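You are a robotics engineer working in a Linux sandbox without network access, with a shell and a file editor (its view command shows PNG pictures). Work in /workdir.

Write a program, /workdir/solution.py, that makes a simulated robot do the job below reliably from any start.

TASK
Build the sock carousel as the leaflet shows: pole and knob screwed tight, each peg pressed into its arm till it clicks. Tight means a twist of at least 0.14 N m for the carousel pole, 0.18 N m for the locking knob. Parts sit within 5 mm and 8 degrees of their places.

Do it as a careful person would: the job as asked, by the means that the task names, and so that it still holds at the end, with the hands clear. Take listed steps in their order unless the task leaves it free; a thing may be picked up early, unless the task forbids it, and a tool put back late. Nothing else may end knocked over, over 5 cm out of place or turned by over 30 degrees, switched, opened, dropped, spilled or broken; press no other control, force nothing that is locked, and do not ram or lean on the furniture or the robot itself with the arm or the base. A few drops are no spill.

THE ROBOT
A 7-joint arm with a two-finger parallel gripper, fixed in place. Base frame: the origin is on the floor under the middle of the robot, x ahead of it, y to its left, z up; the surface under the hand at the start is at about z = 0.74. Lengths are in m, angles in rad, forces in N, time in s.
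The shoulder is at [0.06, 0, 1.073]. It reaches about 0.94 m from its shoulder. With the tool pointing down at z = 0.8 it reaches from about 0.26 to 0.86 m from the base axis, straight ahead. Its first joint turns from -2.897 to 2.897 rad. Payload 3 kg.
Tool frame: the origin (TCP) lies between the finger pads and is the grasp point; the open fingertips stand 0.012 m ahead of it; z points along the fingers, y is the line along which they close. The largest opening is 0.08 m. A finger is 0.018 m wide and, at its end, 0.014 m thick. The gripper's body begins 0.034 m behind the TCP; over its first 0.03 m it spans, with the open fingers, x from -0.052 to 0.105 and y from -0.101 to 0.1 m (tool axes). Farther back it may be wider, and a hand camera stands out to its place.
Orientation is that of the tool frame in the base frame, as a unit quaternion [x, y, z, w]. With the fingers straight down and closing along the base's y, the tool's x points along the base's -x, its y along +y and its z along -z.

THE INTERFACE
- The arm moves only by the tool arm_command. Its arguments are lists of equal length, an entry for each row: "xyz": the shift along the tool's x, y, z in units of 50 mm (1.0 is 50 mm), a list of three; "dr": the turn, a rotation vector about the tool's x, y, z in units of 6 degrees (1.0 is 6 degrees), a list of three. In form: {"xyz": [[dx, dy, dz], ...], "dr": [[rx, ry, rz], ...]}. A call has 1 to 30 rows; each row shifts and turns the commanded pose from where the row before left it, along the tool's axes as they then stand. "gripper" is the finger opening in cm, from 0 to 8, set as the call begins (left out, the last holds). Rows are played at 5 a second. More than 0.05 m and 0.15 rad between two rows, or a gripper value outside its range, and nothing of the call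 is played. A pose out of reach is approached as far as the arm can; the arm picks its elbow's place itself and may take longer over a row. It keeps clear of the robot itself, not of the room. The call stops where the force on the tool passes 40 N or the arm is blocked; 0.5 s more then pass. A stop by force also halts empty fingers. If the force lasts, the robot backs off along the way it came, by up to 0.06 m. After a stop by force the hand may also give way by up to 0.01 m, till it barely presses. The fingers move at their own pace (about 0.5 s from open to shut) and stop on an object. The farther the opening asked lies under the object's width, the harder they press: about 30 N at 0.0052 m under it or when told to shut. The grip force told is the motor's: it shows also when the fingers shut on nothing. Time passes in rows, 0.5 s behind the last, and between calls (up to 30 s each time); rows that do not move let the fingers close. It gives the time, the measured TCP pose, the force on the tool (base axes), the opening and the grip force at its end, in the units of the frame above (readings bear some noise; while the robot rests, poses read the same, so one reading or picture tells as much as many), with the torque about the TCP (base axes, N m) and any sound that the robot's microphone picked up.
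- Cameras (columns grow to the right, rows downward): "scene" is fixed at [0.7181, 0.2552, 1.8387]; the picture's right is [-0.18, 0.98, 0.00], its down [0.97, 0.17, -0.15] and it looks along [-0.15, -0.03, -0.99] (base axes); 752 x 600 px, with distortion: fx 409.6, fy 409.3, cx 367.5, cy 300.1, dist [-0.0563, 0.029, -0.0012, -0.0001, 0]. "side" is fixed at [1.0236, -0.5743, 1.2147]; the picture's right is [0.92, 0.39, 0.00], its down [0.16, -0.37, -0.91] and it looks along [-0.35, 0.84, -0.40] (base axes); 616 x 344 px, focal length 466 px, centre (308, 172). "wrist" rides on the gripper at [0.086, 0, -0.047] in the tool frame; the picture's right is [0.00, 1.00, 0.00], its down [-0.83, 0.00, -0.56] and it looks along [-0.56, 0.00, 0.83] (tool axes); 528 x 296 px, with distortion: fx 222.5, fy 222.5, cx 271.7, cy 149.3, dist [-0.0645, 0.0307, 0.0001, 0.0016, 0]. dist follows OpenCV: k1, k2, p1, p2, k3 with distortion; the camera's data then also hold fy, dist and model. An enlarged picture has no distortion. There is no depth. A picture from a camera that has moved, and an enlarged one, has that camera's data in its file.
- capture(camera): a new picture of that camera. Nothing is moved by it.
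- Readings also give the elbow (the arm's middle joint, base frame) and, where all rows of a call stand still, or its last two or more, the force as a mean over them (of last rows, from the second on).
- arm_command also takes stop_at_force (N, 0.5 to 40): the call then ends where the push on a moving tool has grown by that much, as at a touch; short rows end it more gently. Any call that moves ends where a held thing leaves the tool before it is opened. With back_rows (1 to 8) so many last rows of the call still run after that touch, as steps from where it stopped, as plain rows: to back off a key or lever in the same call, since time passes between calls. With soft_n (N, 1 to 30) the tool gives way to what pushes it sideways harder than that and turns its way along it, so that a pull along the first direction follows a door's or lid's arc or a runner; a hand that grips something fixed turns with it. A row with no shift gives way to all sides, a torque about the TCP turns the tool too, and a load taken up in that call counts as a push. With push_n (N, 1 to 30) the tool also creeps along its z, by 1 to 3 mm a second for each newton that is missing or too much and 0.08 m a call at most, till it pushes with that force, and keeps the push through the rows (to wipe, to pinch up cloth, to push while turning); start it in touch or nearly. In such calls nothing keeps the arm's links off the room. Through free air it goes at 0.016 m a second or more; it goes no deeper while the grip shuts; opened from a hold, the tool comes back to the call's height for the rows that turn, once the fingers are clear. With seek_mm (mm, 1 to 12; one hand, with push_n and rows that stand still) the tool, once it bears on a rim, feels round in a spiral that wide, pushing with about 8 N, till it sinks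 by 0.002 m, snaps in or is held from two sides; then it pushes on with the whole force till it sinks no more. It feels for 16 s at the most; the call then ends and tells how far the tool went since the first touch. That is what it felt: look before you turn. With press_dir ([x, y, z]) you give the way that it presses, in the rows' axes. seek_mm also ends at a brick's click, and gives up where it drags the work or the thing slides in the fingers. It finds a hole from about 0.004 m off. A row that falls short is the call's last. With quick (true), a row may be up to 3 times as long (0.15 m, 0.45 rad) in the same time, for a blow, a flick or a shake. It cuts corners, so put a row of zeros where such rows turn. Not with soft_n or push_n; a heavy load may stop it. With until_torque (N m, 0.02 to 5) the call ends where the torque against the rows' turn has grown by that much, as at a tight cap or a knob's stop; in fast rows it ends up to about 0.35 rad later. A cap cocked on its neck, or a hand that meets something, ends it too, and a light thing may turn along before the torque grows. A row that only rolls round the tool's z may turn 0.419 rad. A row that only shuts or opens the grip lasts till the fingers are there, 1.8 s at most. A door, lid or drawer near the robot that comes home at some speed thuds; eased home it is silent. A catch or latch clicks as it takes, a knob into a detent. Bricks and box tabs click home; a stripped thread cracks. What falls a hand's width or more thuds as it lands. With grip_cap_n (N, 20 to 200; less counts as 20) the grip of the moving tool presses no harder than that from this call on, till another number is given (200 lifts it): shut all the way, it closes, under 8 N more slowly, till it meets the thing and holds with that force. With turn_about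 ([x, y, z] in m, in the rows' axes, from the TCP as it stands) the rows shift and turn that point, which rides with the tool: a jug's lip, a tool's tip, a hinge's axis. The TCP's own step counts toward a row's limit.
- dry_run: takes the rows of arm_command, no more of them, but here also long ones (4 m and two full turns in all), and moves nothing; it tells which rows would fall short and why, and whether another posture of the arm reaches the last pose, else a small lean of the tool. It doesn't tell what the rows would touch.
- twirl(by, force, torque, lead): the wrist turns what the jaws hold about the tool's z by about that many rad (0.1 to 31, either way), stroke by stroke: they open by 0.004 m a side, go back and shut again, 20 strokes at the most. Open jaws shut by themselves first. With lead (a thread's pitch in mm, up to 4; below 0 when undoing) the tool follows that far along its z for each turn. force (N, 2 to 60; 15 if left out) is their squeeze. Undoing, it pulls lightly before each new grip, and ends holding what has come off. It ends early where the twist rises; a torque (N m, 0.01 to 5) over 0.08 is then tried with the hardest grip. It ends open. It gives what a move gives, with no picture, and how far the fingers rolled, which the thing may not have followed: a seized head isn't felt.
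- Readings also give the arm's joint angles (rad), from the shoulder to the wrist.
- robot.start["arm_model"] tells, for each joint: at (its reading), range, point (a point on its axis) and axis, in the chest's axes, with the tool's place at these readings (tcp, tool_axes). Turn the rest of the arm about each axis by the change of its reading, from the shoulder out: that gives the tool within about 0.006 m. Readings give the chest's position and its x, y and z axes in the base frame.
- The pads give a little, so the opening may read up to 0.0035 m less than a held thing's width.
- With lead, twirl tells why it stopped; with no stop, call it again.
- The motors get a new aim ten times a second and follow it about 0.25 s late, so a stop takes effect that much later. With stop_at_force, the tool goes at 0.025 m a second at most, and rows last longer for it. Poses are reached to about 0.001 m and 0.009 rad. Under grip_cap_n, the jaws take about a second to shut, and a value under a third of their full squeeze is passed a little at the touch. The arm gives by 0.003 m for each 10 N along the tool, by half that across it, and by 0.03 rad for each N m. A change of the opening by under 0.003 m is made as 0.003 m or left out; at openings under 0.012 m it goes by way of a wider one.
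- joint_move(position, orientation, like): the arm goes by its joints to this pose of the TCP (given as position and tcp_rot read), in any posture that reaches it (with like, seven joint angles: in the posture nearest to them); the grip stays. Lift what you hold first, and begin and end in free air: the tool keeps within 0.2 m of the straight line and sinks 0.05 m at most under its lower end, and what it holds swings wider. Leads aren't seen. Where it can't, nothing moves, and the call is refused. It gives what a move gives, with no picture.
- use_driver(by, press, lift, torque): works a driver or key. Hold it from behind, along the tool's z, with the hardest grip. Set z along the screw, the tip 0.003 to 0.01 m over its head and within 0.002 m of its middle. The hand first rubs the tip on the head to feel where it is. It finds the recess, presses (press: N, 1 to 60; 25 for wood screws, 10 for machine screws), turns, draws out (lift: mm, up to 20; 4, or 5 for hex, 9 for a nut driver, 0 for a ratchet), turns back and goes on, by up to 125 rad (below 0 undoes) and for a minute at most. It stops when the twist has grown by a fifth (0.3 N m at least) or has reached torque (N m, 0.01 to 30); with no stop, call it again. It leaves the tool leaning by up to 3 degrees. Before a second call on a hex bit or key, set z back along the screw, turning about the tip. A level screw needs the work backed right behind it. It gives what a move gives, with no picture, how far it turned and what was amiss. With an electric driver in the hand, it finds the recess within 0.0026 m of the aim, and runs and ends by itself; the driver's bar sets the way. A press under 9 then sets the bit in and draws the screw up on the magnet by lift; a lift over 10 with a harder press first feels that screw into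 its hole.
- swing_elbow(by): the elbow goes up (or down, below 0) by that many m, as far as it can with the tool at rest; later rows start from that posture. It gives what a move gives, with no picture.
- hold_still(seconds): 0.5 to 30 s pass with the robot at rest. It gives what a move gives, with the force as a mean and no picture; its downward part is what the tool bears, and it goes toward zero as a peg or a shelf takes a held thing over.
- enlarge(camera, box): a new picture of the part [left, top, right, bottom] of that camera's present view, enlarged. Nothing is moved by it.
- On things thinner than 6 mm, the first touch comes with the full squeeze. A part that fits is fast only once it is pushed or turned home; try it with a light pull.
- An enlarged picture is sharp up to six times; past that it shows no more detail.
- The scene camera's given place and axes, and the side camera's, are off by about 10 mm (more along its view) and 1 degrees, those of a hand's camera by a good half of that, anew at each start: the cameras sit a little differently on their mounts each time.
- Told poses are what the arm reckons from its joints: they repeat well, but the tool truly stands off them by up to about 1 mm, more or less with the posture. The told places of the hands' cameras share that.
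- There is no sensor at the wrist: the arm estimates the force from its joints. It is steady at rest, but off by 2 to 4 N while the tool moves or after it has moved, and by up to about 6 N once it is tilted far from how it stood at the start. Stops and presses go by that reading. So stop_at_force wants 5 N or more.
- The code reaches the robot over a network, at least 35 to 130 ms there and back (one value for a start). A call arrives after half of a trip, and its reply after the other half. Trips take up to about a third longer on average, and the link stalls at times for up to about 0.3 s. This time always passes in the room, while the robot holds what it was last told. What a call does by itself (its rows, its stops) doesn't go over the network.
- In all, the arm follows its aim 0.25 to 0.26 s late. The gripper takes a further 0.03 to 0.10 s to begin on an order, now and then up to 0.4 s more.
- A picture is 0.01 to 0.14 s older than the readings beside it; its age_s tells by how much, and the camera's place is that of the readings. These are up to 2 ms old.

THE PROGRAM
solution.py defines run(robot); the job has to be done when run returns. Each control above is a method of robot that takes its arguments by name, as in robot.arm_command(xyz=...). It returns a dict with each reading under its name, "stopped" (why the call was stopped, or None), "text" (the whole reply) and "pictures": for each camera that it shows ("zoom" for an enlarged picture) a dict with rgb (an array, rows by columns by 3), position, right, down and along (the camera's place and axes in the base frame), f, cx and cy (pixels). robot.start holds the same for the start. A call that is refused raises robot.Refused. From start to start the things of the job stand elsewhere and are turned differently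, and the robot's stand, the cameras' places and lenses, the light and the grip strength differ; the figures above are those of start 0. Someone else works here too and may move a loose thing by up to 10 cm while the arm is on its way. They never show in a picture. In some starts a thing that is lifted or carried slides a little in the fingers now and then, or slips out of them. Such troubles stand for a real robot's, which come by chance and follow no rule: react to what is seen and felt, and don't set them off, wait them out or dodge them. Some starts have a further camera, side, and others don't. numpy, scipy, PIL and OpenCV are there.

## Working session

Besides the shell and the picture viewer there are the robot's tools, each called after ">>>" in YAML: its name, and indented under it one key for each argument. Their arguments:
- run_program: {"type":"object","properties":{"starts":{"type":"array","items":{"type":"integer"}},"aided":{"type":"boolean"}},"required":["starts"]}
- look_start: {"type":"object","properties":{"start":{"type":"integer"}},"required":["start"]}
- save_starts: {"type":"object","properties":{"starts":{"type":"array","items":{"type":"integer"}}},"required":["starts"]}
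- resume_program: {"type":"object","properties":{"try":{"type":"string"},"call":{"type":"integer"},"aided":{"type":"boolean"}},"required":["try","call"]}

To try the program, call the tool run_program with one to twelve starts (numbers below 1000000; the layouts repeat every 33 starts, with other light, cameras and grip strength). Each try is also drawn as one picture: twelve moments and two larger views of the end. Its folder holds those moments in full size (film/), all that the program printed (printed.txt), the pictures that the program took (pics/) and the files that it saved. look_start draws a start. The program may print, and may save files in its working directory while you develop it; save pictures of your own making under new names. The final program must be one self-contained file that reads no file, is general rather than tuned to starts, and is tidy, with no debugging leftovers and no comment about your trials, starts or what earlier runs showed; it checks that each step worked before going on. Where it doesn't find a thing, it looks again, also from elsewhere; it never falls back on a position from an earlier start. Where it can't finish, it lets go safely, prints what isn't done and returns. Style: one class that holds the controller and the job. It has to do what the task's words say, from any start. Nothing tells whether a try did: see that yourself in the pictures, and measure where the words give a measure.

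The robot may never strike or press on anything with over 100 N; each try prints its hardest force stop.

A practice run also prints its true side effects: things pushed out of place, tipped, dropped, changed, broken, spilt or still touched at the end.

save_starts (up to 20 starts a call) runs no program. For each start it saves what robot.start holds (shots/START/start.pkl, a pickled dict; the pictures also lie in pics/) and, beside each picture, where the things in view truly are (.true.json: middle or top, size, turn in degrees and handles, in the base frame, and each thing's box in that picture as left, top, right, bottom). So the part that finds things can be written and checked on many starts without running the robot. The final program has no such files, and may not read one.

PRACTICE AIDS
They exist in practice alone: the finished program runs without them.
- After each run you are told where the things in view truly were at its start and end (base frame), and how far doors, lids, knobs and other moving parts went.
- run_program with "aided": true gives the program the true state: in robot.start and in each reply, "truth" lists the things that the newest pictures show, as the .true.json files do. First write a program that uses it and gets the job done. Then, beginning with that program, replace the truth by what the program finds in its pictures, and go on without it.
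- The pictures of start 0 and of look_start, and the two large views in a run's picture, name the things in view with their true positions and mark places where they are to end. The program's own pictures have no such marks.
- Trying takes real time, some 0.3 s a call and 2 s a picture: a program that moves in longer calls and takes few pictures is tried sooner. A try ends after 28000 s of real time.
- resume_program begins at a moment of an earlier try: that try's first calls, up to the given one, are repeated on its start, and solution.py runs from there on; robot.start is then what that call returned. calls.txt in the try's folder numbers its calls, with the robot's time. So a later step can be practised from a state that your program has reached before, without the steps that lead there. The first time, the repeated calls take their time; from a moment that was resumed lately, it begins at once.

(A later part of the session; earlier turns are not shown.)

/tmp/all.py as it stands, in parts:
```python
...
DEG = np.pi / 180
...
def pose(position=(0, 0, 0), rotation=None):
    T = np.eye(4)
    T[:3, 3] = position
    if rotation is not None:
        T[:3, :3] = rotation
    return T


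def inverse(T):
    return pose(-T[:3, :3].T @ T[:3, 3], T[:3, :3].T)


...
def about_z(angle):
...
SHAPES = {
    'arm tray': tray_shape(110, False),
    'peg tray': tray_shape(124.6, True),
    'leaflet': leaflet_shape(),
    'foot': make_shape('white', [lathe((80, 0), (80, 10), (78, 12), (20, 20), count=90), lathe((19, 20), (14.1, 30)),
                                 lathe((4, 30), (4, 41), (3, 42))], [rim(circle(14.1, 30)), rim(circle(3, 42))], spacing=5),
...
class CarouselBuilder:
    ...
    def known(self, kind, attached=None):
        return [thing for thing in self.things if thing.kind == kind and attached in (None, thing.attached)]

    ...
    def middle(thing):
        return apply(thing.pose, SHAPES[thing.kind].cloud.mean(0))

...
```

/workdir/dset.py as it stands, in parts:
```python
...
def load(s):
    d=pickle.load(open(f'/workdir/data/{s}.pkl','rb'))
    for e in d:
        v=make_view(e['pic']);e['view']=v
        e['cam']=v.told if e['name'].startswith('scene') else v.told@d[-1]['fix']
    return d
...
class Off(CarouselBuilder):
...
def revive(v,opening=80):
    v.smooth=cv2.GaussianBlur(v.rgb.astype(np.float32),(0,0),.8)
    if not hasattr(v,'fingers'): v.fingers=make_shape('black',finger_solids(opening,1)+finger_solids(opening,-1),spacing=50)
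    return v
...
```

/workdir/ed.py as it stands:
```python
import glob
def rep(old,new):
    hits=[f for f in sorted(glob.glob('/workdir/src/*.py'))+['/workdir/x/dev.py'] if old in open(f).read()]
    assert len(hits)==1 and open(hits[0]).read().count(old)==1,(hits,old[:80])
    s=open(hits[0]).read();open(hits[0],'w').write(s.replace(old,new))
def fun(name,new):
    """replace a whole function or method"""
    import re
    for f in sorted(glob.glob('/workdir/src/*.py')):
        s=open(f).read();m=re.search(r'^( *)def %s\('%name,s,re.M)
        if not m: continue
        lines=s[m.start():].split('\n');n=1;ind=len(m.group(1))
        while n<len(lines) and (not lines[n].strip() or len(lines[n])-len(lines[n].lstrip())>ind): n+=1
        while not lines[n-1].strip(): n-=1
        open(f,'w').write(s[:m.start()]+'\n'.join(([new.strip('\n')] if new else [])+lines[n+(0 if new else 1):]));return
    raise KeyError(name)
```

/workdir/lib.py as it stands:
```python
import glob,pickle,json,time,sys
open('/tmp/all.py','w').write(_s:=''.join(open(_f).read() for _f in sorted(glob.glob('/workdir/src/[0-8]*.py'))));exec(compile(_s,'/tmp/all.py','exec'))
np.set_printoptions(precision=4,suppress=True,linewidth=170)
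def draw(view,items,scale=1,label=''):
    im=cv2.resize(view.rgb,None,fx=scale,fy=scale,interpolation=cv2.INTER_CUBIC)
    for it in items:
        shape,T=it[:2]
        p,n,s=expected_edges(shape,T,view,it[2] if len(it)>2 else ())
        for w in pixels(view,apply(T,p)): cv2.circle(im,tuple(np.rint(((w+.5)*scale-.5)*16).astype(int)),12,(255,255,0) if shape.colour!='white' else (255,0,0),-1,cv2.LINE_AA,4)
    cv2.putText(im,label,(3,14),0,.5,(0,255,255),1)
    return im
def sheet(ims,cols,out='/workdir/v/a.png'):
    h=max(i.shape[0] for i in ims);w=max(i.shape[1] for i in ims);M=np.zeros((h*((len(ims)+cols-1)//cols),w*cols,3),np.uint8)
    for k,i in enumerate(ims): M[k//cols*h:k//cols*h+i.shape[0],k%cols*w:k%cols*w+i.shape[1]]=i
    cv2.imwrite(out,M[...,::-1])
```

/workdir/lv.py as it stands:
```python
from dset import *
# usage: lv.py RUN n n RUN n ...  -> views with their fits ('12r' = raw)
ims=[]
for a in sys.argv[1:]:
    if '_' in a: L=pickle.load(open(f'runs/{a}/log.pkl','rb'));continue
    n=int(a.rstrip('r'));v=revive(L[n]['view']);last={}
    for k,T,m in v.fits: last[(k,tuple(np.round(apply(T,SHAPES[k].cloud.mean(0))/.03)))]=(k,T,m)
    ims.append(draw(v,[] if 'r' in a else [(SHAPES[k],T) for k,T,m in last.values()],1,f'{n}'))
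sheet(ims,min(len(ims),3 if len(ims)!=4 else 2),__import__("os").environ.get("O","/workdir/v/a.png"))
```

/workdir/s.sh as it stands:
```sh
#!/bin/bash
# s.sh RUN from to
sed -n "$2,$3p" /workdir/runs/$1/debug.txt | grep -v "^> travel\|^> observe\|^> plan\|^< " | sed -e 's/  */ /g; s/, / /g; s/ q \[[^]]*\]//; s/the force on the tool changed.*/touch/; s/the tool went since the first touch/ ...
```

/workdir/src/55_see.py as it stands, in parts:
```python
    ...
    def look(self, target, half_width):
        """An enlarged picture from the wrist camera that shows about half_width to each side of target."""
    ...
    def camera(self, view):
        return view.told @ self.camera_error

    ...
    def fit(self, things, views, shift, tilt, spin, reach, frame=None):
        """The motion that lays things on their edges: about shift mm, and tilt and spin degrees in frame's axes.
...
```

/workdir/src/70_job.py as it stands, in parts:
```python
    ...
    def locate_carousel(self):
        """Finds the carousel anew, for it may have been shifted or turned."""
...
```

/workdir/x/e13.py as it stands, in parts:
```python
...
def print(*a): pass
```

>>> run_program:
  starts: [69,82,83,85,99,100,101,103,104,105]

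```text
start 69: the program ran to its end; ended at 1000 s after 428 calls; force stops 0; side effects: none; picture: runs/038_start69/film.png
truly, at the start (base frame, m): weighted carousel foot middle [0.442, 0.372, 0.761], turned 133.0 degrees; slotted hub middle [0.669, 0.248, 0.764], turned -50.0 degrees; carousel arm middle [0.212, 0.47, 0.755], turned -33.0 degrees; carousel arm middle [0.242, 0.517, 0.755], turned -33.0 degrees; carousel arm middle [0.273, 0.563, 0.755], turned -33.0 degrees; carousel arm middle [0.304, 0.61, 0.755], turned -33.0 degrees; carousel arm middle [0.334, 0.657, 0.755], turned -33.0 degrees; carousel pole middle [0.743, 0.141, 0.759], turned 96.0 degrees; locking knob middle [0.631, 0.138, 0.76], turned -50.0 degrees; swivel peg middle [0.491, 0.164, 0.777], turned -50.0 degrees; swivel peg middle [0.524, 0.126, 0.777], turned -50.0 degrees; swivel peg middle [0.685, 0.178, 0.752], turned 118.0 degrees; swivel peg middle [0.63, 0.063, 0.752], turned 122.0 degrees; swivel peg middle [0.665, 0.057, 0.753], turned 154.0 degrees; green arm tray middle [0.273, 0.563, 0.746], turned -33.0 degrees; green peg tray middle [0.636, 0.155, 0.767], turned -50.0 degrees
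truly, at the end (base frame, m): weighted carousel foot middle [0.442, 0.371, 0.761], turned 127.0 degrees; slotted hub middle [0.442, 0.372, 0.91], turned 12.0 degrees; carousel arm middle [0.484, 0.301, 0.904], turned -59.0 degrees; carousel arm middle [0.522, 0.389, 0.904], turned 13.0 degrees; carousel arm middle [0.387, 0.311, 0.904], turned -132.0 degrees; carousel arm middle [0.367, 0.404, 0.904], turned 157.0 degrees; carousel arm middle [0.451, 0.453, 0.904], turned 84.0 degrees; carousel pole middle [0.442, 0.371, 0.856], turned 66.0 degrees; locking knob middle [0.442, 0.371, 0.933], turned -95.0 degrees; swivel peg middle [0.458, 0.507, 0.885], turned -94.0 degrees; swivel peg middle [0.575, 0.401, 0.885], turned -70.0 degrees; swivel peg middle [0.317, 0.426, 0.885], turned 62.0 degrees; swivel peg middle [0.35, 0.271, 0.885], turned -33.0 degrees; swivel peg middle [0.511, 0.254, 0.885], turned -119.0 degrees
The carousel is built.
t 1000 cpu 168 MB 285 1 pick@88: the pole is not in the fingers

start 82: the program ran to its end; ended at 1161 s after 464 calls; force stops 0; side effects: none; picture: runs/038_start82/film.png
truly, at the start (base frame, m): weighted carousel foot middle [0.45, 0.385, 0.761], turned 40.0 degrees; slotted hub middle [0.736, 0.283, 0.764], turned 16.0 degrees; carousel arm middle [0.104, 0.447, 0.755], turned -45.0 degrees; carousel arm middle [0.143, 0.487, 0.755], turned -45.0 degrees; carousel arm middle [0.183, 0.526, 0.755], turned -45.0 degrees; carousel arm middle [0.223, 0.566, 0.755], turned -45.0 degrees; carousel arm middle [0.262, 0.605, 0.755], turned -45.0 degrees; carousel pole middle [0.806, 0.202, 0.83], turned -44.0 degrees; locking knob middle [0.705, 0.187, 0.76], turned -147.0 degrees; swivel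 peg middle [0.541, 0.171, 0.777], turned -44.0 degrees; swivel peg middle [0.578, 0.136, 0.777], turned -44.0 degrees; swivel peg middle [0.788, 0.12, 0.759], turned 48.0 degrees; swivel peg middle [0.789, 0.066, 0.749], turned -30.0 degrees; swivel peg middle [0.672, 0.08, 0.752], turned 81.0 degrees; green peg tray middle [0.686, 0.178, 0.767], turned -44.0 degrees
truly, at the end (base frame, m): weighted carousel foot middle [0.45, 0.385, 0.761], turned 40.0 degrees; slotted hub middle [0.45, 0.385, 0.91], turned 16.0 degrees; carousel arm middle [0.4, 0.32, 0.904], turned -127.0 degrees; carousel arm middle [0.496, 0.317, 0.904], turned -56.0 degrees; carousel arm middle [0.372, 0.412, 0.904], turned 161.0 degrees; carousel arm middle [0.455, 0.467, 0.904], turned 87.0 degrees; carousel arm middle [0.53, 0.407, 0.904], turned 16.0 degrees; carousel pole middle [0.45, 0.385, 0.856], turned -174.0 degrees; locking knob middle [0.45, 0.385, 0.933], turned 106.0 degrees; swivel peg middle [0.582, 0.422, 0.885], turned -8.0 degrees; swivel peg middle [0.458, 0.521, 0.885], turned -14.0 degrees; swivel peg middle [0.321, 0.43, 0.885], turned 83.0 degrees; swivel peg middle [0.527, 0.272, 0.885], turned -132.0 degrees; swivel peg middle [0.367, 0.277, 0.885], turned -29.0 degrees
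The carousel is built.
t 1161 cpu 274 MB 285 2 insert@821: the peg does not go in; insert@852: the peg does not go in

start 83: the program ran to its end; ended at 1048 s after 424 calls; force stops 0; side effects: none; picture: runs/038_start83/film.png
truly, at the start (base frame, m): weighted carousel foot middle [0.472, 0.352, 0.761], turned -48.0 degrees; slotted hub middle [0.744, 0.26, 0.764], turned -30.0 degrees; carousel arm middle [0.206, 0.389, 0.755], turned -27.0 degrees; carousel arm middle [0.231, 0.439, 0.755], turned -27.0 degrees; carousel arm middle [0.256, 0.489, 0.755], turned -27.0 degrees; carousel arm middle [0.281, 0.539, 0.755], turned -27.0 degrees; carousel arm middle [0.306, 0.589, 0.755], turned -27.0 degrees; carousel pole middle [0.836, 0.193, 0.759], turned 110.0 degrees; locking knob middle [0.805, 0.132, 0.76], turned -12.0 degrees; swivel peg middle [0.605, 0.121, 0.777], turned -30.0 degrees; swivel peg middle [0.648, 0.096, 0.777], turned -30.0 degrees; swivel peg middle [0.721, 0.153, 0.752], turned 71.0 degrees; swivel peg middle [0.843, 0.063, 0.749], turned -19.0 degrees; swivel peg middle [0.778, 0.02, 0.777], turned -30.0 degrees; green arm tray middle [0.256, 0.489, 0.746], turned -27.0 degrees
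truly, at the end (base frame, m): weighted carousel foot middle [0.473, 0.351, 0.761], turned -50.0 degrees; slotted hub middle [0.473, 0.351, 0.91], turned -66.0 degrees; carousel arm middle [0.402, 0.392, 0.902], turned 150.0 degrees; carousel arm middle [0.491, 0.432, 0.902], turned 78.0 degrees; carousel arm middle [0.555, 0.359, 0.902], turned 6.0 degrees; carousel arm middle [0.506, 0.276, 0.902], turned -66.0 degrees; carousel arm middle [0.292, 0.559, 0.755], turned -30.0 degrees; carousel pole middle [0.473, 0.351, 0.856], turned -46.0 degrees; locking knob middle [0.805, 0.132, 0.76], turned -12.0 degrees; swivel peg middle [0.605, 0.121, 0.777], turned -30.0 degrees; swivel peg middle [0.648, 0.096, 0.777], turned -30.0 degrees; swivel peg middle [0.721, 0.153, 0.752], turned 71.0 degrees; swivel peg middle [0.843, 0.063, 0.749], turned -19.0 degrees; swivel peg middle [0.778, 0.02, 0.777], turned -30.0 degrees; green arm tray middle [0.256, 0.489, 0.746], turned -27.0 degrees; small teal t-shirt middle [0.589, 0.789, 0.777], its own corners (two of the hem, then the upper outer ends) [[0.623, 0.849, 0.742], [0.595, 0.803, 0.741], [0.493, 0.813, 0.741], [0.688, 0.8, 0.745]], the middle of its top edge [0.536, 0.713, 0.741], 20% lying open
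The carousel is not finished, for the arm does not go in. Still to be fitted: arm, arm, knob, peg, peg, peg, peg, peg.
t 1047 cpu 197 MB 256 13 pick@187: the pole had to be pushed free; check_seated@572: the arm has not stayed in its place; insert@622: the arm does not go in; insert@652: the arm does not go in; insert@680: the arm does not go in

start 85: the program ran to its end; ended at 993 s after 414 calls; force stops 0; side effects: none; picture: runs/038_start85/film.png
truly, at the start (base frame, m): weighted carousel foot middle [0.511, 0.243, 0.761], turned 66.0 degrees; slotted hub middle [0.759, 0.134, 0.764], turned -13.0 degrees; carousel arm middle [0.212, 0.365, 0.755], turned -39.0 degrees; carousel arm middle [0.247, 0.409, 0.755], turned -39.0 degrees; carousel arm middle [0.282, 0.453, 0.755], turned -39.0 degrees; carousel arm middle [0.317, 0.496, 0.755], turned -39.0 degrees; carousel arm middle [0.352, 0.54, 0.755], turned -39.0 degrees; carousel pole middle [0.833, -0.023, 0.759], turned 107.0 degrees; locking knob middle [0.771, 0.0, 0.76], turned -81.0 degrees; swivel peg middle [0.608, 0.052, 0.777], turned -58.0 degrees; swivel peg middle [0.634, 0.009, 0.777], turned -58.0 degrees; swivel peg middle [0.839, 0.027, 0.752], turned -118.0 degrees; swivel peg middle [0.714, -0.067, 0.752], turned 179.0 degrees; swivel peg middle [0.699, -0.144, 0.759], turned 17.0 degrees; green arm tray middle [0.282, 0.453, 0.746], turned -39.0 degrees
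truly, at the end (base frame, m): weighted carousel foot middle [0.513, 0.241, 0.761], turned 56.0 degrees; slotted hub middle [0.513, 0.241, 0.91], turned -5.0 degrees; carousel arm middle [0.452, 0.296, 0.904], turned 138.0 degrees; carousel arm middle [0.443, 0.198, 0.904], turned -148.0 degrees; carousel arm middle [0.595, 0.234, 0.904], turned -4.0 degrees; carousel arm middle [0.531, 0.161, 0.904], turned -77.0 degrees; carousel arm middle [0.545, 0.317, 0.904], turned 67.0 degrees; carousel pole middle [0.513, 0.241, 0.856], turned 66.0 degrees; locking knob middle [0.513, 0.241, 0.933], turned -67.0 degrees; swivel peg middle [0.566, 0.367, 0.885], turned -28.0 degrees; swivel peg middle [0.649, 0.23, 0.885], turned -6.0 degrees; swivel peg middle [0.396, 0.17, 0.885], turned -46.0 degrees; swivel peg middle [0.543, 0.108, 0.885], turned 10.0 degrees; swivel peg middle [0.411, 0.332, 0.885], turned 32.0 degrees
The carousel is built.
t 992 cpu 146 MB 278 0

start 99: the program ran to its end; ended at 1250 s after 501 calls; force stops 0; side effects: none; picture: runs/038_start99/film.png
truly, at the start (base frame, m): weighted carousel foot middle [0.609, 0.243, 0.761], turned -83.0 degrees; slotted hub middle [0.846, 0.159, 0.764], turned 114.0 degrees; carousel arm middle [0.318, 0.336, 0.755], turned -30.0 degrees; carousel arm middle [0.346, 0.384, 0.755], turned -30.0 degrees; carousel arm middle [0.374, 0.433, 0.755], turned -30.0 degrees; carousel arm middle [0.403, 0.481, 0.755], turned -30.0 degrees; carousel arm middle [0.431, 0.529, 0.755], turned -30.0 degrees; carousel pole middle [0.923, 0.125, 0.759], turned -148.0 degrees; locking knob middle [0.859, 0.041, 0.76], turned -36.0 degrees; swivel peg middle [0.717, 0.033, 0.777], turned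 -36.0 degrees; swivel peg middle [0.758, 0.003, 0.777], turned -36.0 degrees; swivel peg middle [0.916, 0.002, 0.752], turned -105.0 degrees; swivel peg middle [0.865, -0.028, 0.752], turned 61.0 degrees; swivel peg middle [0.947, 0.05, 0.752], turned -22.0 degrees; green arm tray middle [0.374, 0.433, 0.746], turned -30.0 degrees
truly, at the end (base frame, m): weighted carousel foot middle [0.609, 0.243, 0.761], turned -84.0 degrees; slotted hub middle [0.609, 0.243, 0.91], turned -145.0 degrees; carousel arm middle [0.634, 0.164, 0.904], turned -72.0 degrees; carousel arm middle [0.542, 0.195, 0.904], turned -145.0 degrees; carousel arm middle [0.543, 0.291, 0.904], turned 144.0 degrees; carousel arm middle [0.691, 0.241, 0.904], turned -1.0 degrees; carousel arm middle [0.637, 0.32, 0.904], turned 71.0 degrees; carousel pole middle [0.609, 0.243, 0.856], turned -27.0 degrees; locking knob middle [0.609, 0.243, 0.933], turned 126.0 degrees; swivel peg middle [0.655, 0.371, 0.885], turned 167.0 degrees; swivel peg middle [0.746, 0.24, 0.885], turned 115.0 degrees; swivel peg middle [0.651, 0.112, 0.885], turned -57.0 degrees; swivel peg middle [0.497, 0.164, 0.885], turned -52.0 degrees; swivel peg middle [0.499, 0.323, 0.885], turned 87.0 degrees; green peg tray middle [0.86, 0.058, 0.767], turned -36.0 degrees
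The carousel is built.
t 1249 cpu 282 MB 292 1 pick@362: the hand was stopped on its way

start 100: the program ran to its end; ended at 1347 s after 510 calls; force stops 0; side effects: none; picture: runs/038_start100/film.png
truly, at the start (base frame, m): weighted carousel foot middle [0.304, 0.587, 0.761], turned 112.0 degrees; slotted hub middle [0.569, 0.587, 0.764], turned -36.0 degrees; carousel arm middle [0.002, 0.473, 0.755], turned -14.0 degrees; carousel arm middle [0.016, 0.528, 0.755], turned -14.0 degrees; carousel arm middle [0.029, 0.582, 0.755], turned -14.0 degrees; carousel arm middle [0.043, 0.636, 0.755], turned -14.0 degrees; carousel arm middle [0.057, 0.691, 0.755], turned -14.0 degrees; carousel pole middle [0.663, 0.561, 0.759], turned -149.0 degrees; locking knob middle [0.629, 0.5, 0.76], turned -17.0 degrees; swivel peg middle [0.498, 0.446, 0.777], turned -17.0 degrees; swivel peg middle [0.546, 0.431, 0.777], turned -17.0 degrees; swivel peg middle [0.703, 0.483, 0.752], turned 169.0 degrees; swivel peg middle [0.594, 0.453, 0.753], turned 96.0 degrees; swivel peg middle [0.604, 0.4, 0.753], turned 45.0 degrees
truly, at the end (base frame, m): weighted carousel foot middle [0.304, 0.587, 0.761], turned 111.0 degrees; slotted hub middle [0.304, 0.587, 0.91], turned 35.0 degrees; carousel arm middle [0.278, 0.509, 0.904], turned -108.0 degrees; carousel arm middle [0.222, 0.588, 0.904], turned 179.0 degrees; carousel arm middle [0.37, 0.538, 0.904], turned -36.0 degrees; carousel arm middle [0.28, 0.665, 0.904], turned 107.0 degrees; carousel arm middle [0.37, 0.635, 0.904], turned 36.0 degrees; carousel pole middle [0.304, 0.587, 0.856], turned 1.0 degrees; locking knob middle [0.304, 0.587, 0.933], turned -118.0 degrees; swivel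 peg middle [0.263, 0.717, 0.885], turned 59.0 degrees; swivel peg middle [0.414, 0.667, 0.885], turned -46.0 degrees; swivel peg middle [0.414, 0.506, 0.885], turned 13.0 degrees; swivel peg middle [0.261, 0.457, 0.885], turned -18.0 degrees; swivel peg middle [0.167, 0.589, 0.885], turned -112.0 degrees
The carousel is built.
t 1346 cpu 414 MB 289 2 pick@1032: the peg is not in the fingers; pick@1071: the peg had to be pushed free

start 101: the program ran to its end; ended at 1288 s after 506 calls; force stops 0; side effects: none; picture: runs/038_start101/film.png
truly, at the start (base frame, m): weighted carousel foot middle [0.344, 0.492, 0.761], turned -91.0 degrees; slotted hub middle [0.526, 0.572, 0.76], turned -24.0 degrees; carousel arm middle [0.053, 0.414, 0.755], turned -3.0 degrees; carousel arm middle [0.056, 0.47, 0.755], turned -3.0 degrees; carousel arm middle [0.059, 0.525, 0.755], turned -3.0 degrees; carousel arm middle [0.062, 0.581, 0.755], turned -3.0 degrees; carousel arm middle [0.064, 0.637, 0.755], turned -3.0 degrees; carousel pole middle [0.733, 0.461, 0.759], turned 150.0 degrees; locking knob middle [0.779, 0.391, 0.76], turned -101.0 degrees; swivel peg middle [0.573, 0.322, 0.777], turned -9.0 degrees; swivel peg middle [0.622, 0.314, 0.777], turned -9.0 degrees; swivel peg middle [0.708, 0.413, 0.752], turned 24.0 degrees; swivel peg middle [0.752, 0.338, 0.752], turned 2.0 degrees; swivel peg middle [0.702, 0.352, 0.752], turned 34.0 degrees; green peg tray middle [0.689, 0.41, 0.767], turned -9.0 degrees
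truly, at the end (base frame, m): weighted carousel foot middle [0.343, 0.49, 0.761], turned -96.0 degrees; slotted hub middle [0.343, 0.49, 0.91], turned 169.0 degrees; carousel arm middle [0.262, 0.507, 0.904], turned 168.0 degrees; carousel arm middle [0.333, 0.571, 0.904], turned 97.0 degrees; carousel arm middle [0.418, 0.523, 0.904], turned 24.0 degrees; carousel arm middle [0.398, 0.428, 0.904], turned -49.0 degrees; carousel arm middle [0.302, 0.418, 0.904], turned -120.0 degrees; carousel pole middle [0.343, 0.49, 0.856], turned 179.0 degrees; locking knob middle [0.343, 0.49, 0.933], turned 90.0 degrees; swivel peg middle [0.275, 0.371, 0.885], turned 55.0 degrees; swivel peg middle [0.209, 0.518, 0.885], turned 46.0 degrees; swivel peg middle [0.468, 0.545, 0.885], turned -75.0 degrees; swivel peg middle [0.434, 0.387, 0.885], turned 61.0 degrees; swivel peg middle [0.327, 0.625, 0.885], turned 150.0 degrees
The carousel is built.
t 1288 cpu 329 MB 286 0

start 103: the program ran to its end; ended at 1301 s after 473 calls; force stops 0; side effects: none; picture: runs/038_start103/film.png
truly, at the start (base frame, m): weighted carousel foot middle [0.479, 0.314, 0.761], turned -95.0 degrees; slotted hub middle [0.684, 0.193, 0.764], turned 63.0 degrees; carousel arm middle [0.146, 0.358, 0.755], turned -40.0 degrees; carousel arm middle [0.182, 0.401, 0.755], turned -40.0 degrees; carousel arm middle [0.218, 0.444, 0.755], turned -40.0 degrees; carousel arm middle [0.254, 0.487, 0.755], turned -40.0 degrees; carousel arm middle [0.29, 0.529, 0.755], turned -40.0 degrees; carousel pole middle [0.745, 0.12, 0.759], turned 38.0 degrees; locking knob middle [0.655, 0.078, 0.76], turned -113.0 degrees; swivel peg middle [0.524, 0.094, 0.777], turned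 -33.0 degrees; swivel peg middle [0.566, 0.067, 0.777], turned -33.0 degrees; swivel peg middle [0.731, -0.016, 0.76], turned -128.0 degrees; swivel peg middle [0.687, 0.004, 0.752], turned -72.0 degrees; swivel peg middle [0.757, 0.025, 0.759], turned -138.0 degrees; green peg tray middle [0.665, 0.127, 0.767], turned -33.0 degrees
truly, at the end (base frame, m): weighted carousel foot middle [0.479, 0.314, 0.761], turned -95.0 degrees; slotted hub middle [0.479, 0.314, 0.91], turned 73.0 degrees; carousel arm middle [0.413, 0.266, 0.904], turned -143.0 degrees; carousel arm middle [0.412, 0.362, 0.904], turned 145.0 degrees; carousel arm middle [0.505, 0.236, 0.904], turned -72.0 degrees; carousel arm middle [0.561, 0.315, 0.904], turned 1.0 degrees; carousel arm middle [0.504, 0.393, 0.904], turned 72.0 degrees; carousel pole middle [0.479, 0.314, 0.856], turned 33.0 degrees; locking knob middle [0.479, 0.314, 0.933], turned -36.0 degrees; swivel peg middle [0.521, 0.445, 0.885], turned 14.0 degrees; swivel peg middle [0.616, 0.316, 0.885], turned 138.0 degrees; swivel peg middle [0.367, 0.393, 0.885], turned 89.0 degrees; swivel peg middle [0.369, 0.233, 0.885], turned -39.0 degrees; swivel peg middle [0.522, 0.185, 0.885], turned 7.0 degrees
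The carousel is built.
t 1301 cpu 395 MB 288 2 pick@1052: the fingers did not close on the peg; pick@1134: the peg had to be pushed free

start 104: the program ran to its end; ended at 1206 s after 487 calls; force stops 0; side effects: none; picture: runs/038_start104/film.png
truly, at the start (base frame, m): weighted carousel foot middle [0.581, 0.304, 0.761], turned 55.0 degrees; slotted hub middle [0.809, 0.149, 0.764], turned 135.0 degrees; carousel arm middle [0.287, 0.369, 0.755], turned -22.0 degrees; carousel arm middle [0.309, 0.421, 0.755], turned -22.0 degrees; carousel arm middle [0.33, 0.473, 0.755], turned -22.0 degrees; carousel arm middle [0.351, 0.525, 0.755], turned -22.0 degrees; carousel arm middle [0.372, 0.577, 0.755], turned -22.0 degrees; carousel pole middle [0.961, 0.075, 0.83], turned -132.0 degrees; locking knob middle [0.893, 0.032, 0.76], turned -71.0 degrees; swivel peg middle [0.689, 0.048, 0.777], turned -38.0 degrees; swivel peg middle [0.729, 0.017, 0.777], turned -38.0 degrees; swivel peg middle [0.84, -0.023, 0.752], turned 147.0 degrees; swivel peg middle [0.794, 0.035, 0.752], turned 61.0 degrees; swivel peg middle [0.839, -0.075, 0.752], turned 95.0 degrees; green arm tray middle [0.33, 0.473, 0.746], turned -22.0 degrees
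truly, at the end (base frame, m): weighted carousel foot middle [0.585, 0.393, 0.761], turned 55.0 degrees; slotted hub middle [0.585, 0.393, 0.91], turned 155.0 degrees; carousel arm middle [0.529, 0.332, 0.904], turned -133.0 degrees; carousel arm middle [0.51, 0.427, 0.904], turned 156.0 degrees; carousel arm middle [0.625, 0.321, 0.904], turned -60.0 degrees; carousel arm middle [0.595, 0.474, 0.904], turned 83.0 degrees; carousel arm middle [0.665, 0.409, 0.904], turned 11.0 degrees; carousel pole middle [0.585, 0.393, 0.856], turned 155.0 degrees; locking knob middle [0.585, 0.393, 0.933], turned 136.0 degrees; swivel peg middle [0.601, 0.528, 0.885], turned 2.0 degrees; swivel peg middle [0.719, 0.42, 0.885], turned 177.0 degrees; swivel peg middle [0.46, 0.449, 0.885], turned 115.0 degrees; swivel peg middle [0.652, 0.274, 0.885], turned -38.0 degrees; swivel peg middle [0.492, 0.292, 0.885], turned -17.0 degrees; green peg tray middle [0.831, 0.071, 0.767], turned -37.0 degrees
The carousel is built.
t 1205 cpu 261 MB 290 3 calibrate@29: the views of the foot do not agree; pick@1098: the fingers met something; pick@1127: the peg had to be pushed free

start 105: the program ran to its end; ended at 1103 s after 457 calls; force stops 0; side effects: none; picture: runs/038_start105/film.png
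truly, at the start (base frame, m): weighted carousel foot middle [0.366, 0.6, 0.761], turned 174.0 degrees; slotted hub middle [0.568, 0.588, 0.764], turned 87.0 degrees; carousel arm middle [0.035, 0.498, 0.755], turned -19.0 degrees; carousel arm middle [0.054, 0.551, 0.755], turned -19.0 degrees; carousel arm middle [0.072, 0.604, 0.755], turned -19.0 degrees; carousel arm middle [0.09, 0.657, 0.755], turned -19.0 degrees; carousel arm middle [0.108, 0.71, 0.755], turned -19.0 degrees; carousel pole middle [0.613, 0.479, 0.759], turned -173.0 degrees; locking knob middle [0.697, 0.436, 0.76], turned -101.0 degrees; swivel peg middle [0.498, 0.424, 0.777], turned -15.0 degrees; swivel peg middle [0.546, 0.411, 0.777], turned -15.0 degrees; swivel peg middle [0.733, 0.505, 0.756], turned 165.0 degrees; swivel peg middle [0.676, 0.565, 0.752], turned -104.0 degrees; swivel peg middle [0.618, 0.524, 0.752], turned 77.0 degrees
truly, at the end (base frame, m): weighted carousel foot middle [0.365, 0.599, 0.761], turned 172.0 degrees; slotted hub middle [0.366, 0.599, 0.91], turned -110.0 degrees; carousel arm middle [0.338, 0.521, 0.904], turned -109.0 degrees; carousel arm middle [0.283, 0.601, 0.904], turned 179.0 degrees; carousel arm middle [0.433, 0.647, 0.904], turned 36.0 degrees; carousel arm middle [0.342, 0.677, 0.904], turned 107.0 degrees; carousel arm middle [0.431, 0.549, 0.904], turned -37.0 degrees; carousel pole middle [0.365, 0.599, 0.856], turned 148.0 degrees; locking knob middle [0.365, 0.599, 0.933], turned 129.0 degrees; swivel peg middle [0.326, 0.73, 0.885], turned -115.0 degrees; swivel peg middle [0.477, 0.679, 0.885], turned -116.0 degrees; swivel peg middle [0.32, 0.47, 0.885], turned -5.0 degrees; swivel peg middle [0.229, 0.602, 0.885], turned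 145.0 degrees; swivel peg middle [0.475, 0.516, 0.885], turned -23.0 degrees
The carousel is built.
t 1103 cpu 165 MB 278 0
```

```bash
cd /workdir && n=$(grep -n "^! check_seated" runs/038_start83/debug.txt | head -1 | cut -d: -f1); ./s.sh 038_start83 $((n-32)) $((n+3)) | cut -c1-150; grep -h -A8 "^> check_seated" runs/038*/debug.txt | grep -B3 -A5 "view_from" | grep "fit" | cut -c1-60
```

```text
look 48
 fit hub [48] match [0.91] n 200 [-0.6 0.3 -0. ] [-0. 0. -0.6 -0. ] at [473.1 351.7 891.7] tilt 0.1
 .198 539.5 [429.5 377.2 967.5] F [0.5 2.0 1.5] Mz 0.11 o 0.007
 .199 540.9 [430.2 377.4 946.6] F [0.0 2.0 2.1] Mz 0.25 o 0.007
look 49
look 50
 fit arm [49 50] match [0.84 0.89] n 458 [ 0.5 -0.9 0.3] [-0.3 0. -0.3 0. ] at [472.7 351.7 933.5] tilt 0.4
 fit hub [49] match [0.88] n 8 [-0.1 -0.1 0. ] [-0. 0. 0.7 0. ] at [473. 351.6 891.7] tilt 0.1
 .202 542.0 [430.9 377. 938.8] F [1.3 2.1 1.2] Mz 0.13 o 0.007
look 51
look 52
 fit arm [51 52] match [0.86 0.89] n 458 [ 0.5 -0.7 0.3] [-0.2 0.1 -0.2 0. ] at [473.5 351.2 926. ] tilt 0.3
 fit hub [51] match [0.5] n 2 [-0.1 0.1 -0. ] [-0. -0. 0. 0.] at [473. 351.7 891.7] tilt 0.1
 .205 543.0 [430.9 377.1 934.8] F [0.5 1.4 1.7] Mz 0.17 o 0.007
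 .206 543.8 [430.9 377.1 934.9] F [0.5 1.3 1.6] Mz 0.19 o 0.007
 .207 544.6 [430.2 377.8 934.7] F [0.8 0.4 1.5] Mz 0.12 o 0.007
 .208 545.4 [430.2 377.8 934.7] F [0.8 0.4 1.6] Mz 0.12 o 0.007
 .209 546.5 [430.5 376.7 931.3] F [1.4 1.4 1.8] Mz 0.02 o 0.007 stopped in row 3: touch
 .210 565.4 [428.7 375.8 908. ] F [2.0 4.1 7.3] Mz 0.04 o 0.007 went: [-0.0012 -0.0017 -0.0008]
 .211 566.2 [429. 375.9 908.2] F [1.5 3.7 11.5] Mz 0.06 o 0.007
> release
 .212 568.1 [428.8 375.9 908.3] F [-0.4 2.4 1.8] Mz -0.03 o 0.017
 .213 569.4 [427.5 374.9 950.1] F [0.2 0.7 1.0] Mz -0.06 o 0.017
> check_seated arm arm
look 53
 fit arm [53] match [0.26] n 131 [-0.5 -0.6 0.1] [ 0.2 -1. -1.7 0. ] at [471.4 349.1 899.4] tilt 4.3
> view_from 0.22
 .215 572.9 [ 386.7 376.7 1043.3] F [0.0 2.2 0.0] Mz -0.12 o 0.017
look 54
 fit arm [54] match [0.23] n 152 [ 0.4 -1.9 -0.3] [ 0.8 -0.8 -1.5 0. ] at [472.4 348.1 898.3] tilt 3.9
! check_seated RuntimeError('the arm has not stayed in its place')
@ 216 advance arm 1
> attach arm
> pick arm
  fit knob [70] match [1.] n 76 [0.3 0.7 0.8] [-0.   0.   0.
  fit pole [22] match [0.58] n 53 [ 0.7 -0.5  0. ] [ 0.  0. 
  fit pole [23] match [0.92] n 105 [ 0.9 -0.9 -0.3] [ 0.1 -0
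  fit arm [53] match [0.26] n 131 [-0.5 -0.6  0.1] [ 0.2 -1.
  fit arm [54] match [0.23] n 152 [ 0.4 -1.9 -0.3] [ 0.8 -0.
```

```bash
cd /workdir && OMP_NUM_THREADS=1 python3 lv.py 038_start83 53 54; n=$(grep -n "^! check_seated" runs/038_start83/debug.txt | head -1 | cut -d: -f1); ./s.sh 038_start83 $((n+3)) $((n+45)) | grep -v "^ \." | cut -c1-150
```

```text
> pick arm
 plan arm [305. 590. 753.] c1.0 slant 0 lean 0 w7 o21 2 in_hand [50.1 -0. 16.8]
look 55
 fit peg tray [55] match [0.] n 0 [0. 0. 0.] [0. 0. 0. 0.] at [743.5 159.4 740. ] tilt 0.0
 fit peg tray [55] match [0.] n 0 [0. 0. 0.] [0. 0. 0. 0.] at [743.5 159.4 740. ] tilt 0.0
 fit arm [55] match [1.] n 80 [-1.2 0.2 0.1] [-0.5 -1. -0.1 -0. ] at [233.3 625.8 742.6] tilt 1.1
 plan arm [304. 590. 753.] c0.6 slant 15 lean 0 w7 o21 2 in_hand [44.1 0. 30.3]
> insert
look 56
look 57
 fit arm [56 57] match [1. 1.] n 184 [ 1.2 -0.7 -0.1] [0.2 0.2 0.4 0. ] at [473.5 351.1 935. ] tilt 0.3
 fit hub [56] match [0.91] n 223 [ 1.3 -1.7 -0.1] [ 0. -0. 2.4 0. ] at [474.6 350.1 891.6] tilt 0.1
look 58
look 59
 fit arm [58 59] match [1. 0.99] n 184 [ 1.4 -0.6 -0.1] [0.3 0.3 0.1 0. ] at [474.2 350.1 927.3] tilt 0.1
 fit hub [58] match [0.92] n 231 [ 0.1 0.1 -0. ] [0. 0. 0. 0.] at [474.7 350.3 891.5] tilt 0.1
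! insert RuntimeError('the arm does not go in')
@ 238 advance arm 2
> attach arm
> insert
```

View /workdir/v/a.png

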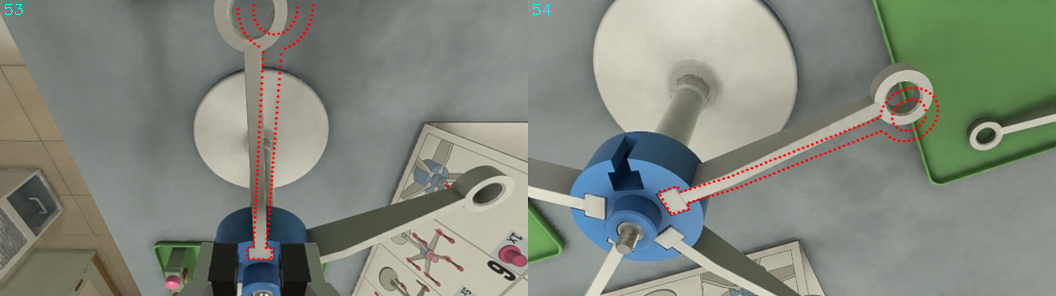

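```bash
cd /workdir && cat > /tmp/t.py <<'E'
from dset import *
import re,glob
def trial(run,look,fake=0):
    L=pickle.load(open(f'runs/{run}/log.pkl','rb'));out=[]
    for n in look:
        e=L[n];v=revive(e['view']);c=Off(e['error'])
        c.things=[Record(kind=k,pose=T,attached=False,misses=[],view=v) for k,T in e['things']]
        k,T,m=v.fits[0];T=c.camera(v)@T
        t=min(c.known('arm'),key=lambda t:np.abs(t.pose-T).sum());T0=t.pose;row=[round(m,2)]
        for off in (0,-5,5,36):
            t.pose=pose(T0[:3,3],about_z(off*DEG)@T0[:3,:3])
            r=c.fit([t],[v],1,2,4,15,t.pose);row.append((off,round(float(r.match),2),round(float(r.values[5]/DEG),1)))
        print(run,n,row)
trial('038_start83',[53,54])
for run in ('038_start83','038_start85','038_start100','038_start104'):
    s=open(f'runs/{run}/debug.txt').read()
    trial(run,[int(x) for x in re.findall(r'> check_seated arm arm\nlook (\d+)',s)])
E
OMP_NUM_THREADS=1 PYTHONPATH=$PYTHONPATH:. python3 /tmp/t.py | sed 's/np.float64//'
```

```text
038_start83 53 [(0.26), (0, 0.92, 3.1), (-5, 0.93, 8.1), (5, 0.94, -1.8), (36, 0.01, 2.3)]
038_start83 54 [(0.23), (0, 0.97, 3.2), (-5, 0.97, 8.2), (5, 0.97, -1.7), (36, 0.13, -1.5)]
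038_start83 33 [(0.9), (0, 0.89, -0.0), (-5, 0.89, 4.9), (5, 0.89, -5.0), (36, 0.18, -3.7)]
038_start83 39 [(0.95), (0, 0.96, -1.5), (-5, 0.96, 3.4), (5, 0.96, -6.5), (36, 0.12, 8.4)]
038_start83 46 [(0.89), (0, 0.92, -0.3), (-5, 0.92, 4.7), (5, 0.91, -5.2), (36, 0.28, 7.2)]
038_start83 53 [(0.26), (0, 0.92, 3.1), (-5, 0.93, 8.1), (5, 0.94, -1.8), (36, 0.01, 2.3)]
038_start85 29 [(0.91), (0, 0.92, 0.2), (-5, 0.92, 5.2), (5, 0.91, -4.7), (36, 0.11, 3.7)]
038_start85 35 [(0.96), (0, 0.95, -1.5), (-5, 0.95, 3.5), (5, 0.96, -6.4), (36, 0.11, 8.4)]
038_start85 42 [(0.85), (0, 0.85, 0.2), (-5, 0.85, 5.1), (5, 0.85, -4.8), (36, 0.17, 6.8)]
038_start85 49 [(0.91), (0, 0.89, -1.7), (-5, 0.9, 3.2), (5, 0.88, -6.6), (36, 0.09, 1.6)]
038_start85 55 [(0.83), (0, 0.83, 0.6), (-5, 0.83, 5.6), (5, 0.84, -4.4), (36, 0.09, -1.8)]
038_start100 29 [(0.88), (0, 0.87, 0.3), (-5, 0.89, 5.3), (5, 0.88, -4.6), (36, 0.25, 0.3)]
038_start100 35 [(0.95), (0, 0.94, -2.3), (-5, 0.94, 2.7), (5, 0.94, -7.2), (36, 0.13, 3.1)]
038_start100 42 [(0.84), (0, 0.84, 0.8), (-5, 0.84, 5.8), (5, 0.83, -4.1), (36, 0.21, 7.6)]
038_start100 49 [(0.8), (0, 0.8, -0.3), (-5, 0.8, 4.6), (5, 0.8, -5.3), (36, 0.02, 1.7)]
038_start100 55 [(0.84), (0, 0.84, 0.1), (-5, 0.84, 5.1), (5, 0.83, -4.9), (36, 0.13, -1.3)]
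038_start104 36 [(0.82), (0, 0.83, 0.8), (-5, 0.83, 5.7), (5, 0.83, -4.2), (36, 0.1, 2.4)]
038_start104 42 [(0.98), (0, 1.0, 0.4), (-5, 0.99, 5.4), (5, 1.0, -4.6), (36, 0.05, 3.1)]
038_start104 49 [(0.83), (0, 0.85, -0.0), (-5, 0.85, 4.9), (5, 0.85, -5.0), (36, 0.15, 0.5)]
038_start104 56 [(0.98), (0, 0.96, 0.1), (-5, 0.96, 5.0), (5, 0.96, -4.9), (36, 0.04, 1.9)]
038_start104 62 [(0.88), (0, 0.89, 0.1), (-5, 0.89, 5.0), (5, 0.87, -4.9), (36, 0.16, -3.6)]
```

```bash
cd /workdir && cat > /tmp/e.py <<'E'
from ed import *
fun('is_in_place','''
    def is_in_place(self, thing, fair):
        """Whether a part shows in its socket: clearly from here, or else fairly once the carousel is found anew."""
        base, before = thing.socket.base, inverse(thing.socket.base.pose) @ thing.pose
        for slack, least in ((1, 0.7), (2.5, fair)):
            if slack > 1:
                self.locate_carousel()
                thing.pose = base.pose @ before
            views = [self.look(self.middle(thing), 0.07)]
            if thing.kind == 'arm':
                result = self.fit([thing], views, slack, 2, 4, 15, thing.pose)
            elif thing.kind == 'peg':
                result = self.fit([thing], views, (slack, slack, 6), 2 * slack, 2, 6)
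            else:
                result = self.fit([thing], views, slack, 0.3 * slack, 2 * slack, 6)
            if result.match > least:
                thing.pose = result.motion @ thing.pose
                return True
        return False
''')
E
PYTHONPATH=$PYTHONPATH:. python3 /tmp/e.py; n=$(grep -n "^! insert" runs/038_start82/debug.txt | head -1 | cut -d: -f1); ./s.sh 038_start82 $((n-38)) $((n+55)) | cut -c1-140 | grep -v "^ \.[0-9]* [0-9.]* \[.*o [0-9.]*$"
```

```text
look 79
 fit peg tray [79] match [0.95] n 220 [-0.9 -1.6 -0. ] [-0. 0. -0.2 -0. ] at [683.6 176.9 740. ] tilt 0.0
 fit peg [79] match [0.79] n 58 [-1.2 1.9 1.4] [-2.9 -3. 0.2 -0.6] at [765.4 140.1 758.7] tilt 85.4
 fit peg [79] match [0.8] n 56 [ 0.1 0.1 -0.2] [-1. -0.5 -0.8 -3.3] at [765.9 140.6 757.8] tilt 84.4
 fit peg [73 79] match [0.61 0.6 ] n 110 [-1.2 2. -1.6] [ 2. 0.3 -2.4 4.5] at [765.8 143.9 757.2] tilt 86.0
 fit peg [79] match [0.96] n 56 [1.4 0.8 0.9] [ 0.3 0.3 0.3 -3.2] at [677. 106.7 749.3] tilt 82.2
 fit peg [10 79] match [0.83 0.96] n 72 [-0.5 0.1 -0.2] [-0.1 0.5 0.4 -3.1] at [676.1 106.8 749. ] tilt 82.0
 plan peg [793. 115. 761.] c1.4 slant 23 lean -6 w22 o36 2 in_hand [-45.9 -0. 30.5]
> insert
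> view_from 0.17
look 80
 fit arm [80] match [0.95] n 133 [-1.2 -0.1 -0.2] [-0. -0.5 0.5 0. ] at [451.1 385. 895.3] tilt 1.0
look 81
 fit peg [81] match [1.] n 38 [ 0.1 -0.7 -0.2] [-0.1 0.1 -0.2 0.8] at [325.8 439.8 918.5] tilt 0.2
 fit arm [81] match [0.96] n 47 [-0. -0.6 -0. ] [ 0.1 -0. 0.2 -0. ] at [451.5 385.9 895.2] tilt 0.9
look 82
 fit peg [82] match [0.97] n 39 [ 0.1 -0.9 0.1] [ 0. -0. -0.2 1.6] at [325.9 439.9 910.4] tilt 0.3
 fit arm [82] match [0.98] n 46 [-0. -0.3 -0. ] [ 0.1 -0.1 -0.1 -0. ] at [451.6 386. 895. ] tilt 0.9
 .366 804.1 [327.5 443.3 954.6] F [-1.1 1.3 0.3] Mz 0.02 o 0.0209 stopped in row 3: touch
 .367 817.7 [327.4 440.6 935.3] F [-1.8 0.0 -0.2] Mz -0.07 o 0.0209 went: [-0.0001 -0.003 -0.0189] stopped in row 2: it sank and bears again
 .368 818.8 [328. 440.4 934.5] F [-1.5 0.2 -0.3] Mz 0.04 o 0.0209 stopped in row 3: touch
! insert RuntimeError('the peg does not go in')
@ 369 advance peg 1
> attach peg
> insert
> view_from 0.17
look 83
 fit arm [83] match [0.17] n 111 [0.6 1.3 0.2] [-0.1 0.1 -0.2 0. ] at [450.4 384.7 895.5] tilt 1.0
 fit arm [83] match [0.99] n 109 [ 0.4 11.6 1.3] [ 0.4 -1.8 3.3 0. ] at [449.5 383. 892. ] tilt 1.1
look 84
 fit peg [84] match [0.92] n 36 [ 0.2 -1.3 -0.1] [-0. 0.1 -0.4 -0.8] at [319.6 429.9 919.5] tilt 0.3
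 fit arm [84] match [1.] n 62 [-0. -0.4 -0. ] [0.2 0. 1.2 0. ] at [450.7 386.2 892. ] tilt 1.2
look 85
 fit peg [85] match [0.86] n 36 [ 0.3 -1.2 -0.3] [-0.1 0.2 -0.4 -2.8] at [320.3 429.8 912.5] tilt 0.2
 fit arm [85] match [0.96] n 67 [-0. 0.3 -0. ] [-0. 0. 0.1 0. ] at [450.6 386.1 892.1] tilt 1.2
 .378 832.3 [318.7 433.5 954.2] F [-2.0 1.5 -0.9] Mz 0.05 o 0.0209 stopped in row 4: touch
 .379 849.1 [315.9 432.3 953.9] F [0.8 -1.4 2.1] Mz -0.03 o 0.0209 went: [-0.0028 -0.0011 -0.0005]
 .380 850.1 [315.6 432.9 953.5] F [-2.4 0.8 1.7] Mz -0.04 o 0.0209 stopped in row 2: touch
! insert RuntimeError('the peg does not go in')
@ 381 advance peg 2
> attach peg
> insert
> view_from 0.17
look 86
 fit arm [86] match [1.] n 130 [-0.8 -2.8 -0.5] [-0.4 0.5 -1.9 -0. ] at [450.8 384.1 892.8] tilt 0.6
look 87
 fit peg [87] match [0.97] n 36 [ 0.2 -1.3 -0.4] [-0.1 0.1 -0.4 -0.5] at [321.3 431.8 918.8] tilt 0.4
 fit arm [87] match [0.88] n 52 [ 0. -0.4 0. ] [ 0.1 0.1 0.6 -0. ] at [451.4 385.7 893. ] tilt 0.6
look 88
 fit peg [88] match [0.97] n 36 [ 0.1 -1.2 0. ] [ 0. -0. -0.3 0.8] at [321.4 432.7 912.4] tilt 0.5
 fit arm [88] match [0.88] n 56 [-0. -0. 0.] [ 0. 0. 0. -0.] at [451.4 385.8 893.1] tilt 0.6
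 .391 862.1 [321.4 436.4 954. ] F [-1.8 0.9 -0.9] Mz 0.14 o 0.0209 stopped in row 4: touch
 .392 871.4 [320.4 436.6 914. ] F [-1.4 0.0 0.1] Mz 0.09 o 0.0209 went: [-0.0013 0.0001 -0.04] stopped in row 2: it sank and bears again or 
> release
> check_seated peg peg
look 89
 fit peg [89] match [1.] n 30 [-1.4 -0.9 0.8] [ 0.6 -1.3 0. 2.5] at [321.5 431.7 859.1] tilt 1.2
```

```bash
cd /workdir && cat > /tmp/t.py <<'E'
from dset import *
L=pickle.load(open('runs/038_start82/log.pkl','rb'));ims=[]
for n in (73,79,82,85):
    v=revive(L[n]['view']);f=[x for x in v.fits if x[0]=='peg'];
    f=f[1:2] if n==79 else f[:1] if n>80 else f
    im=draw(v,[(SHAPES[k],T) for k,T,m in f],2 ,f'{n}');ims.append(im)
sheet(ims,2,'/workdir/v/a.png')
E
OMP_NUM_THREADS=1 PYTHONPATH=$PYTHONPATH:. python3 /tmp/t.py
```

```text
(no output)
```

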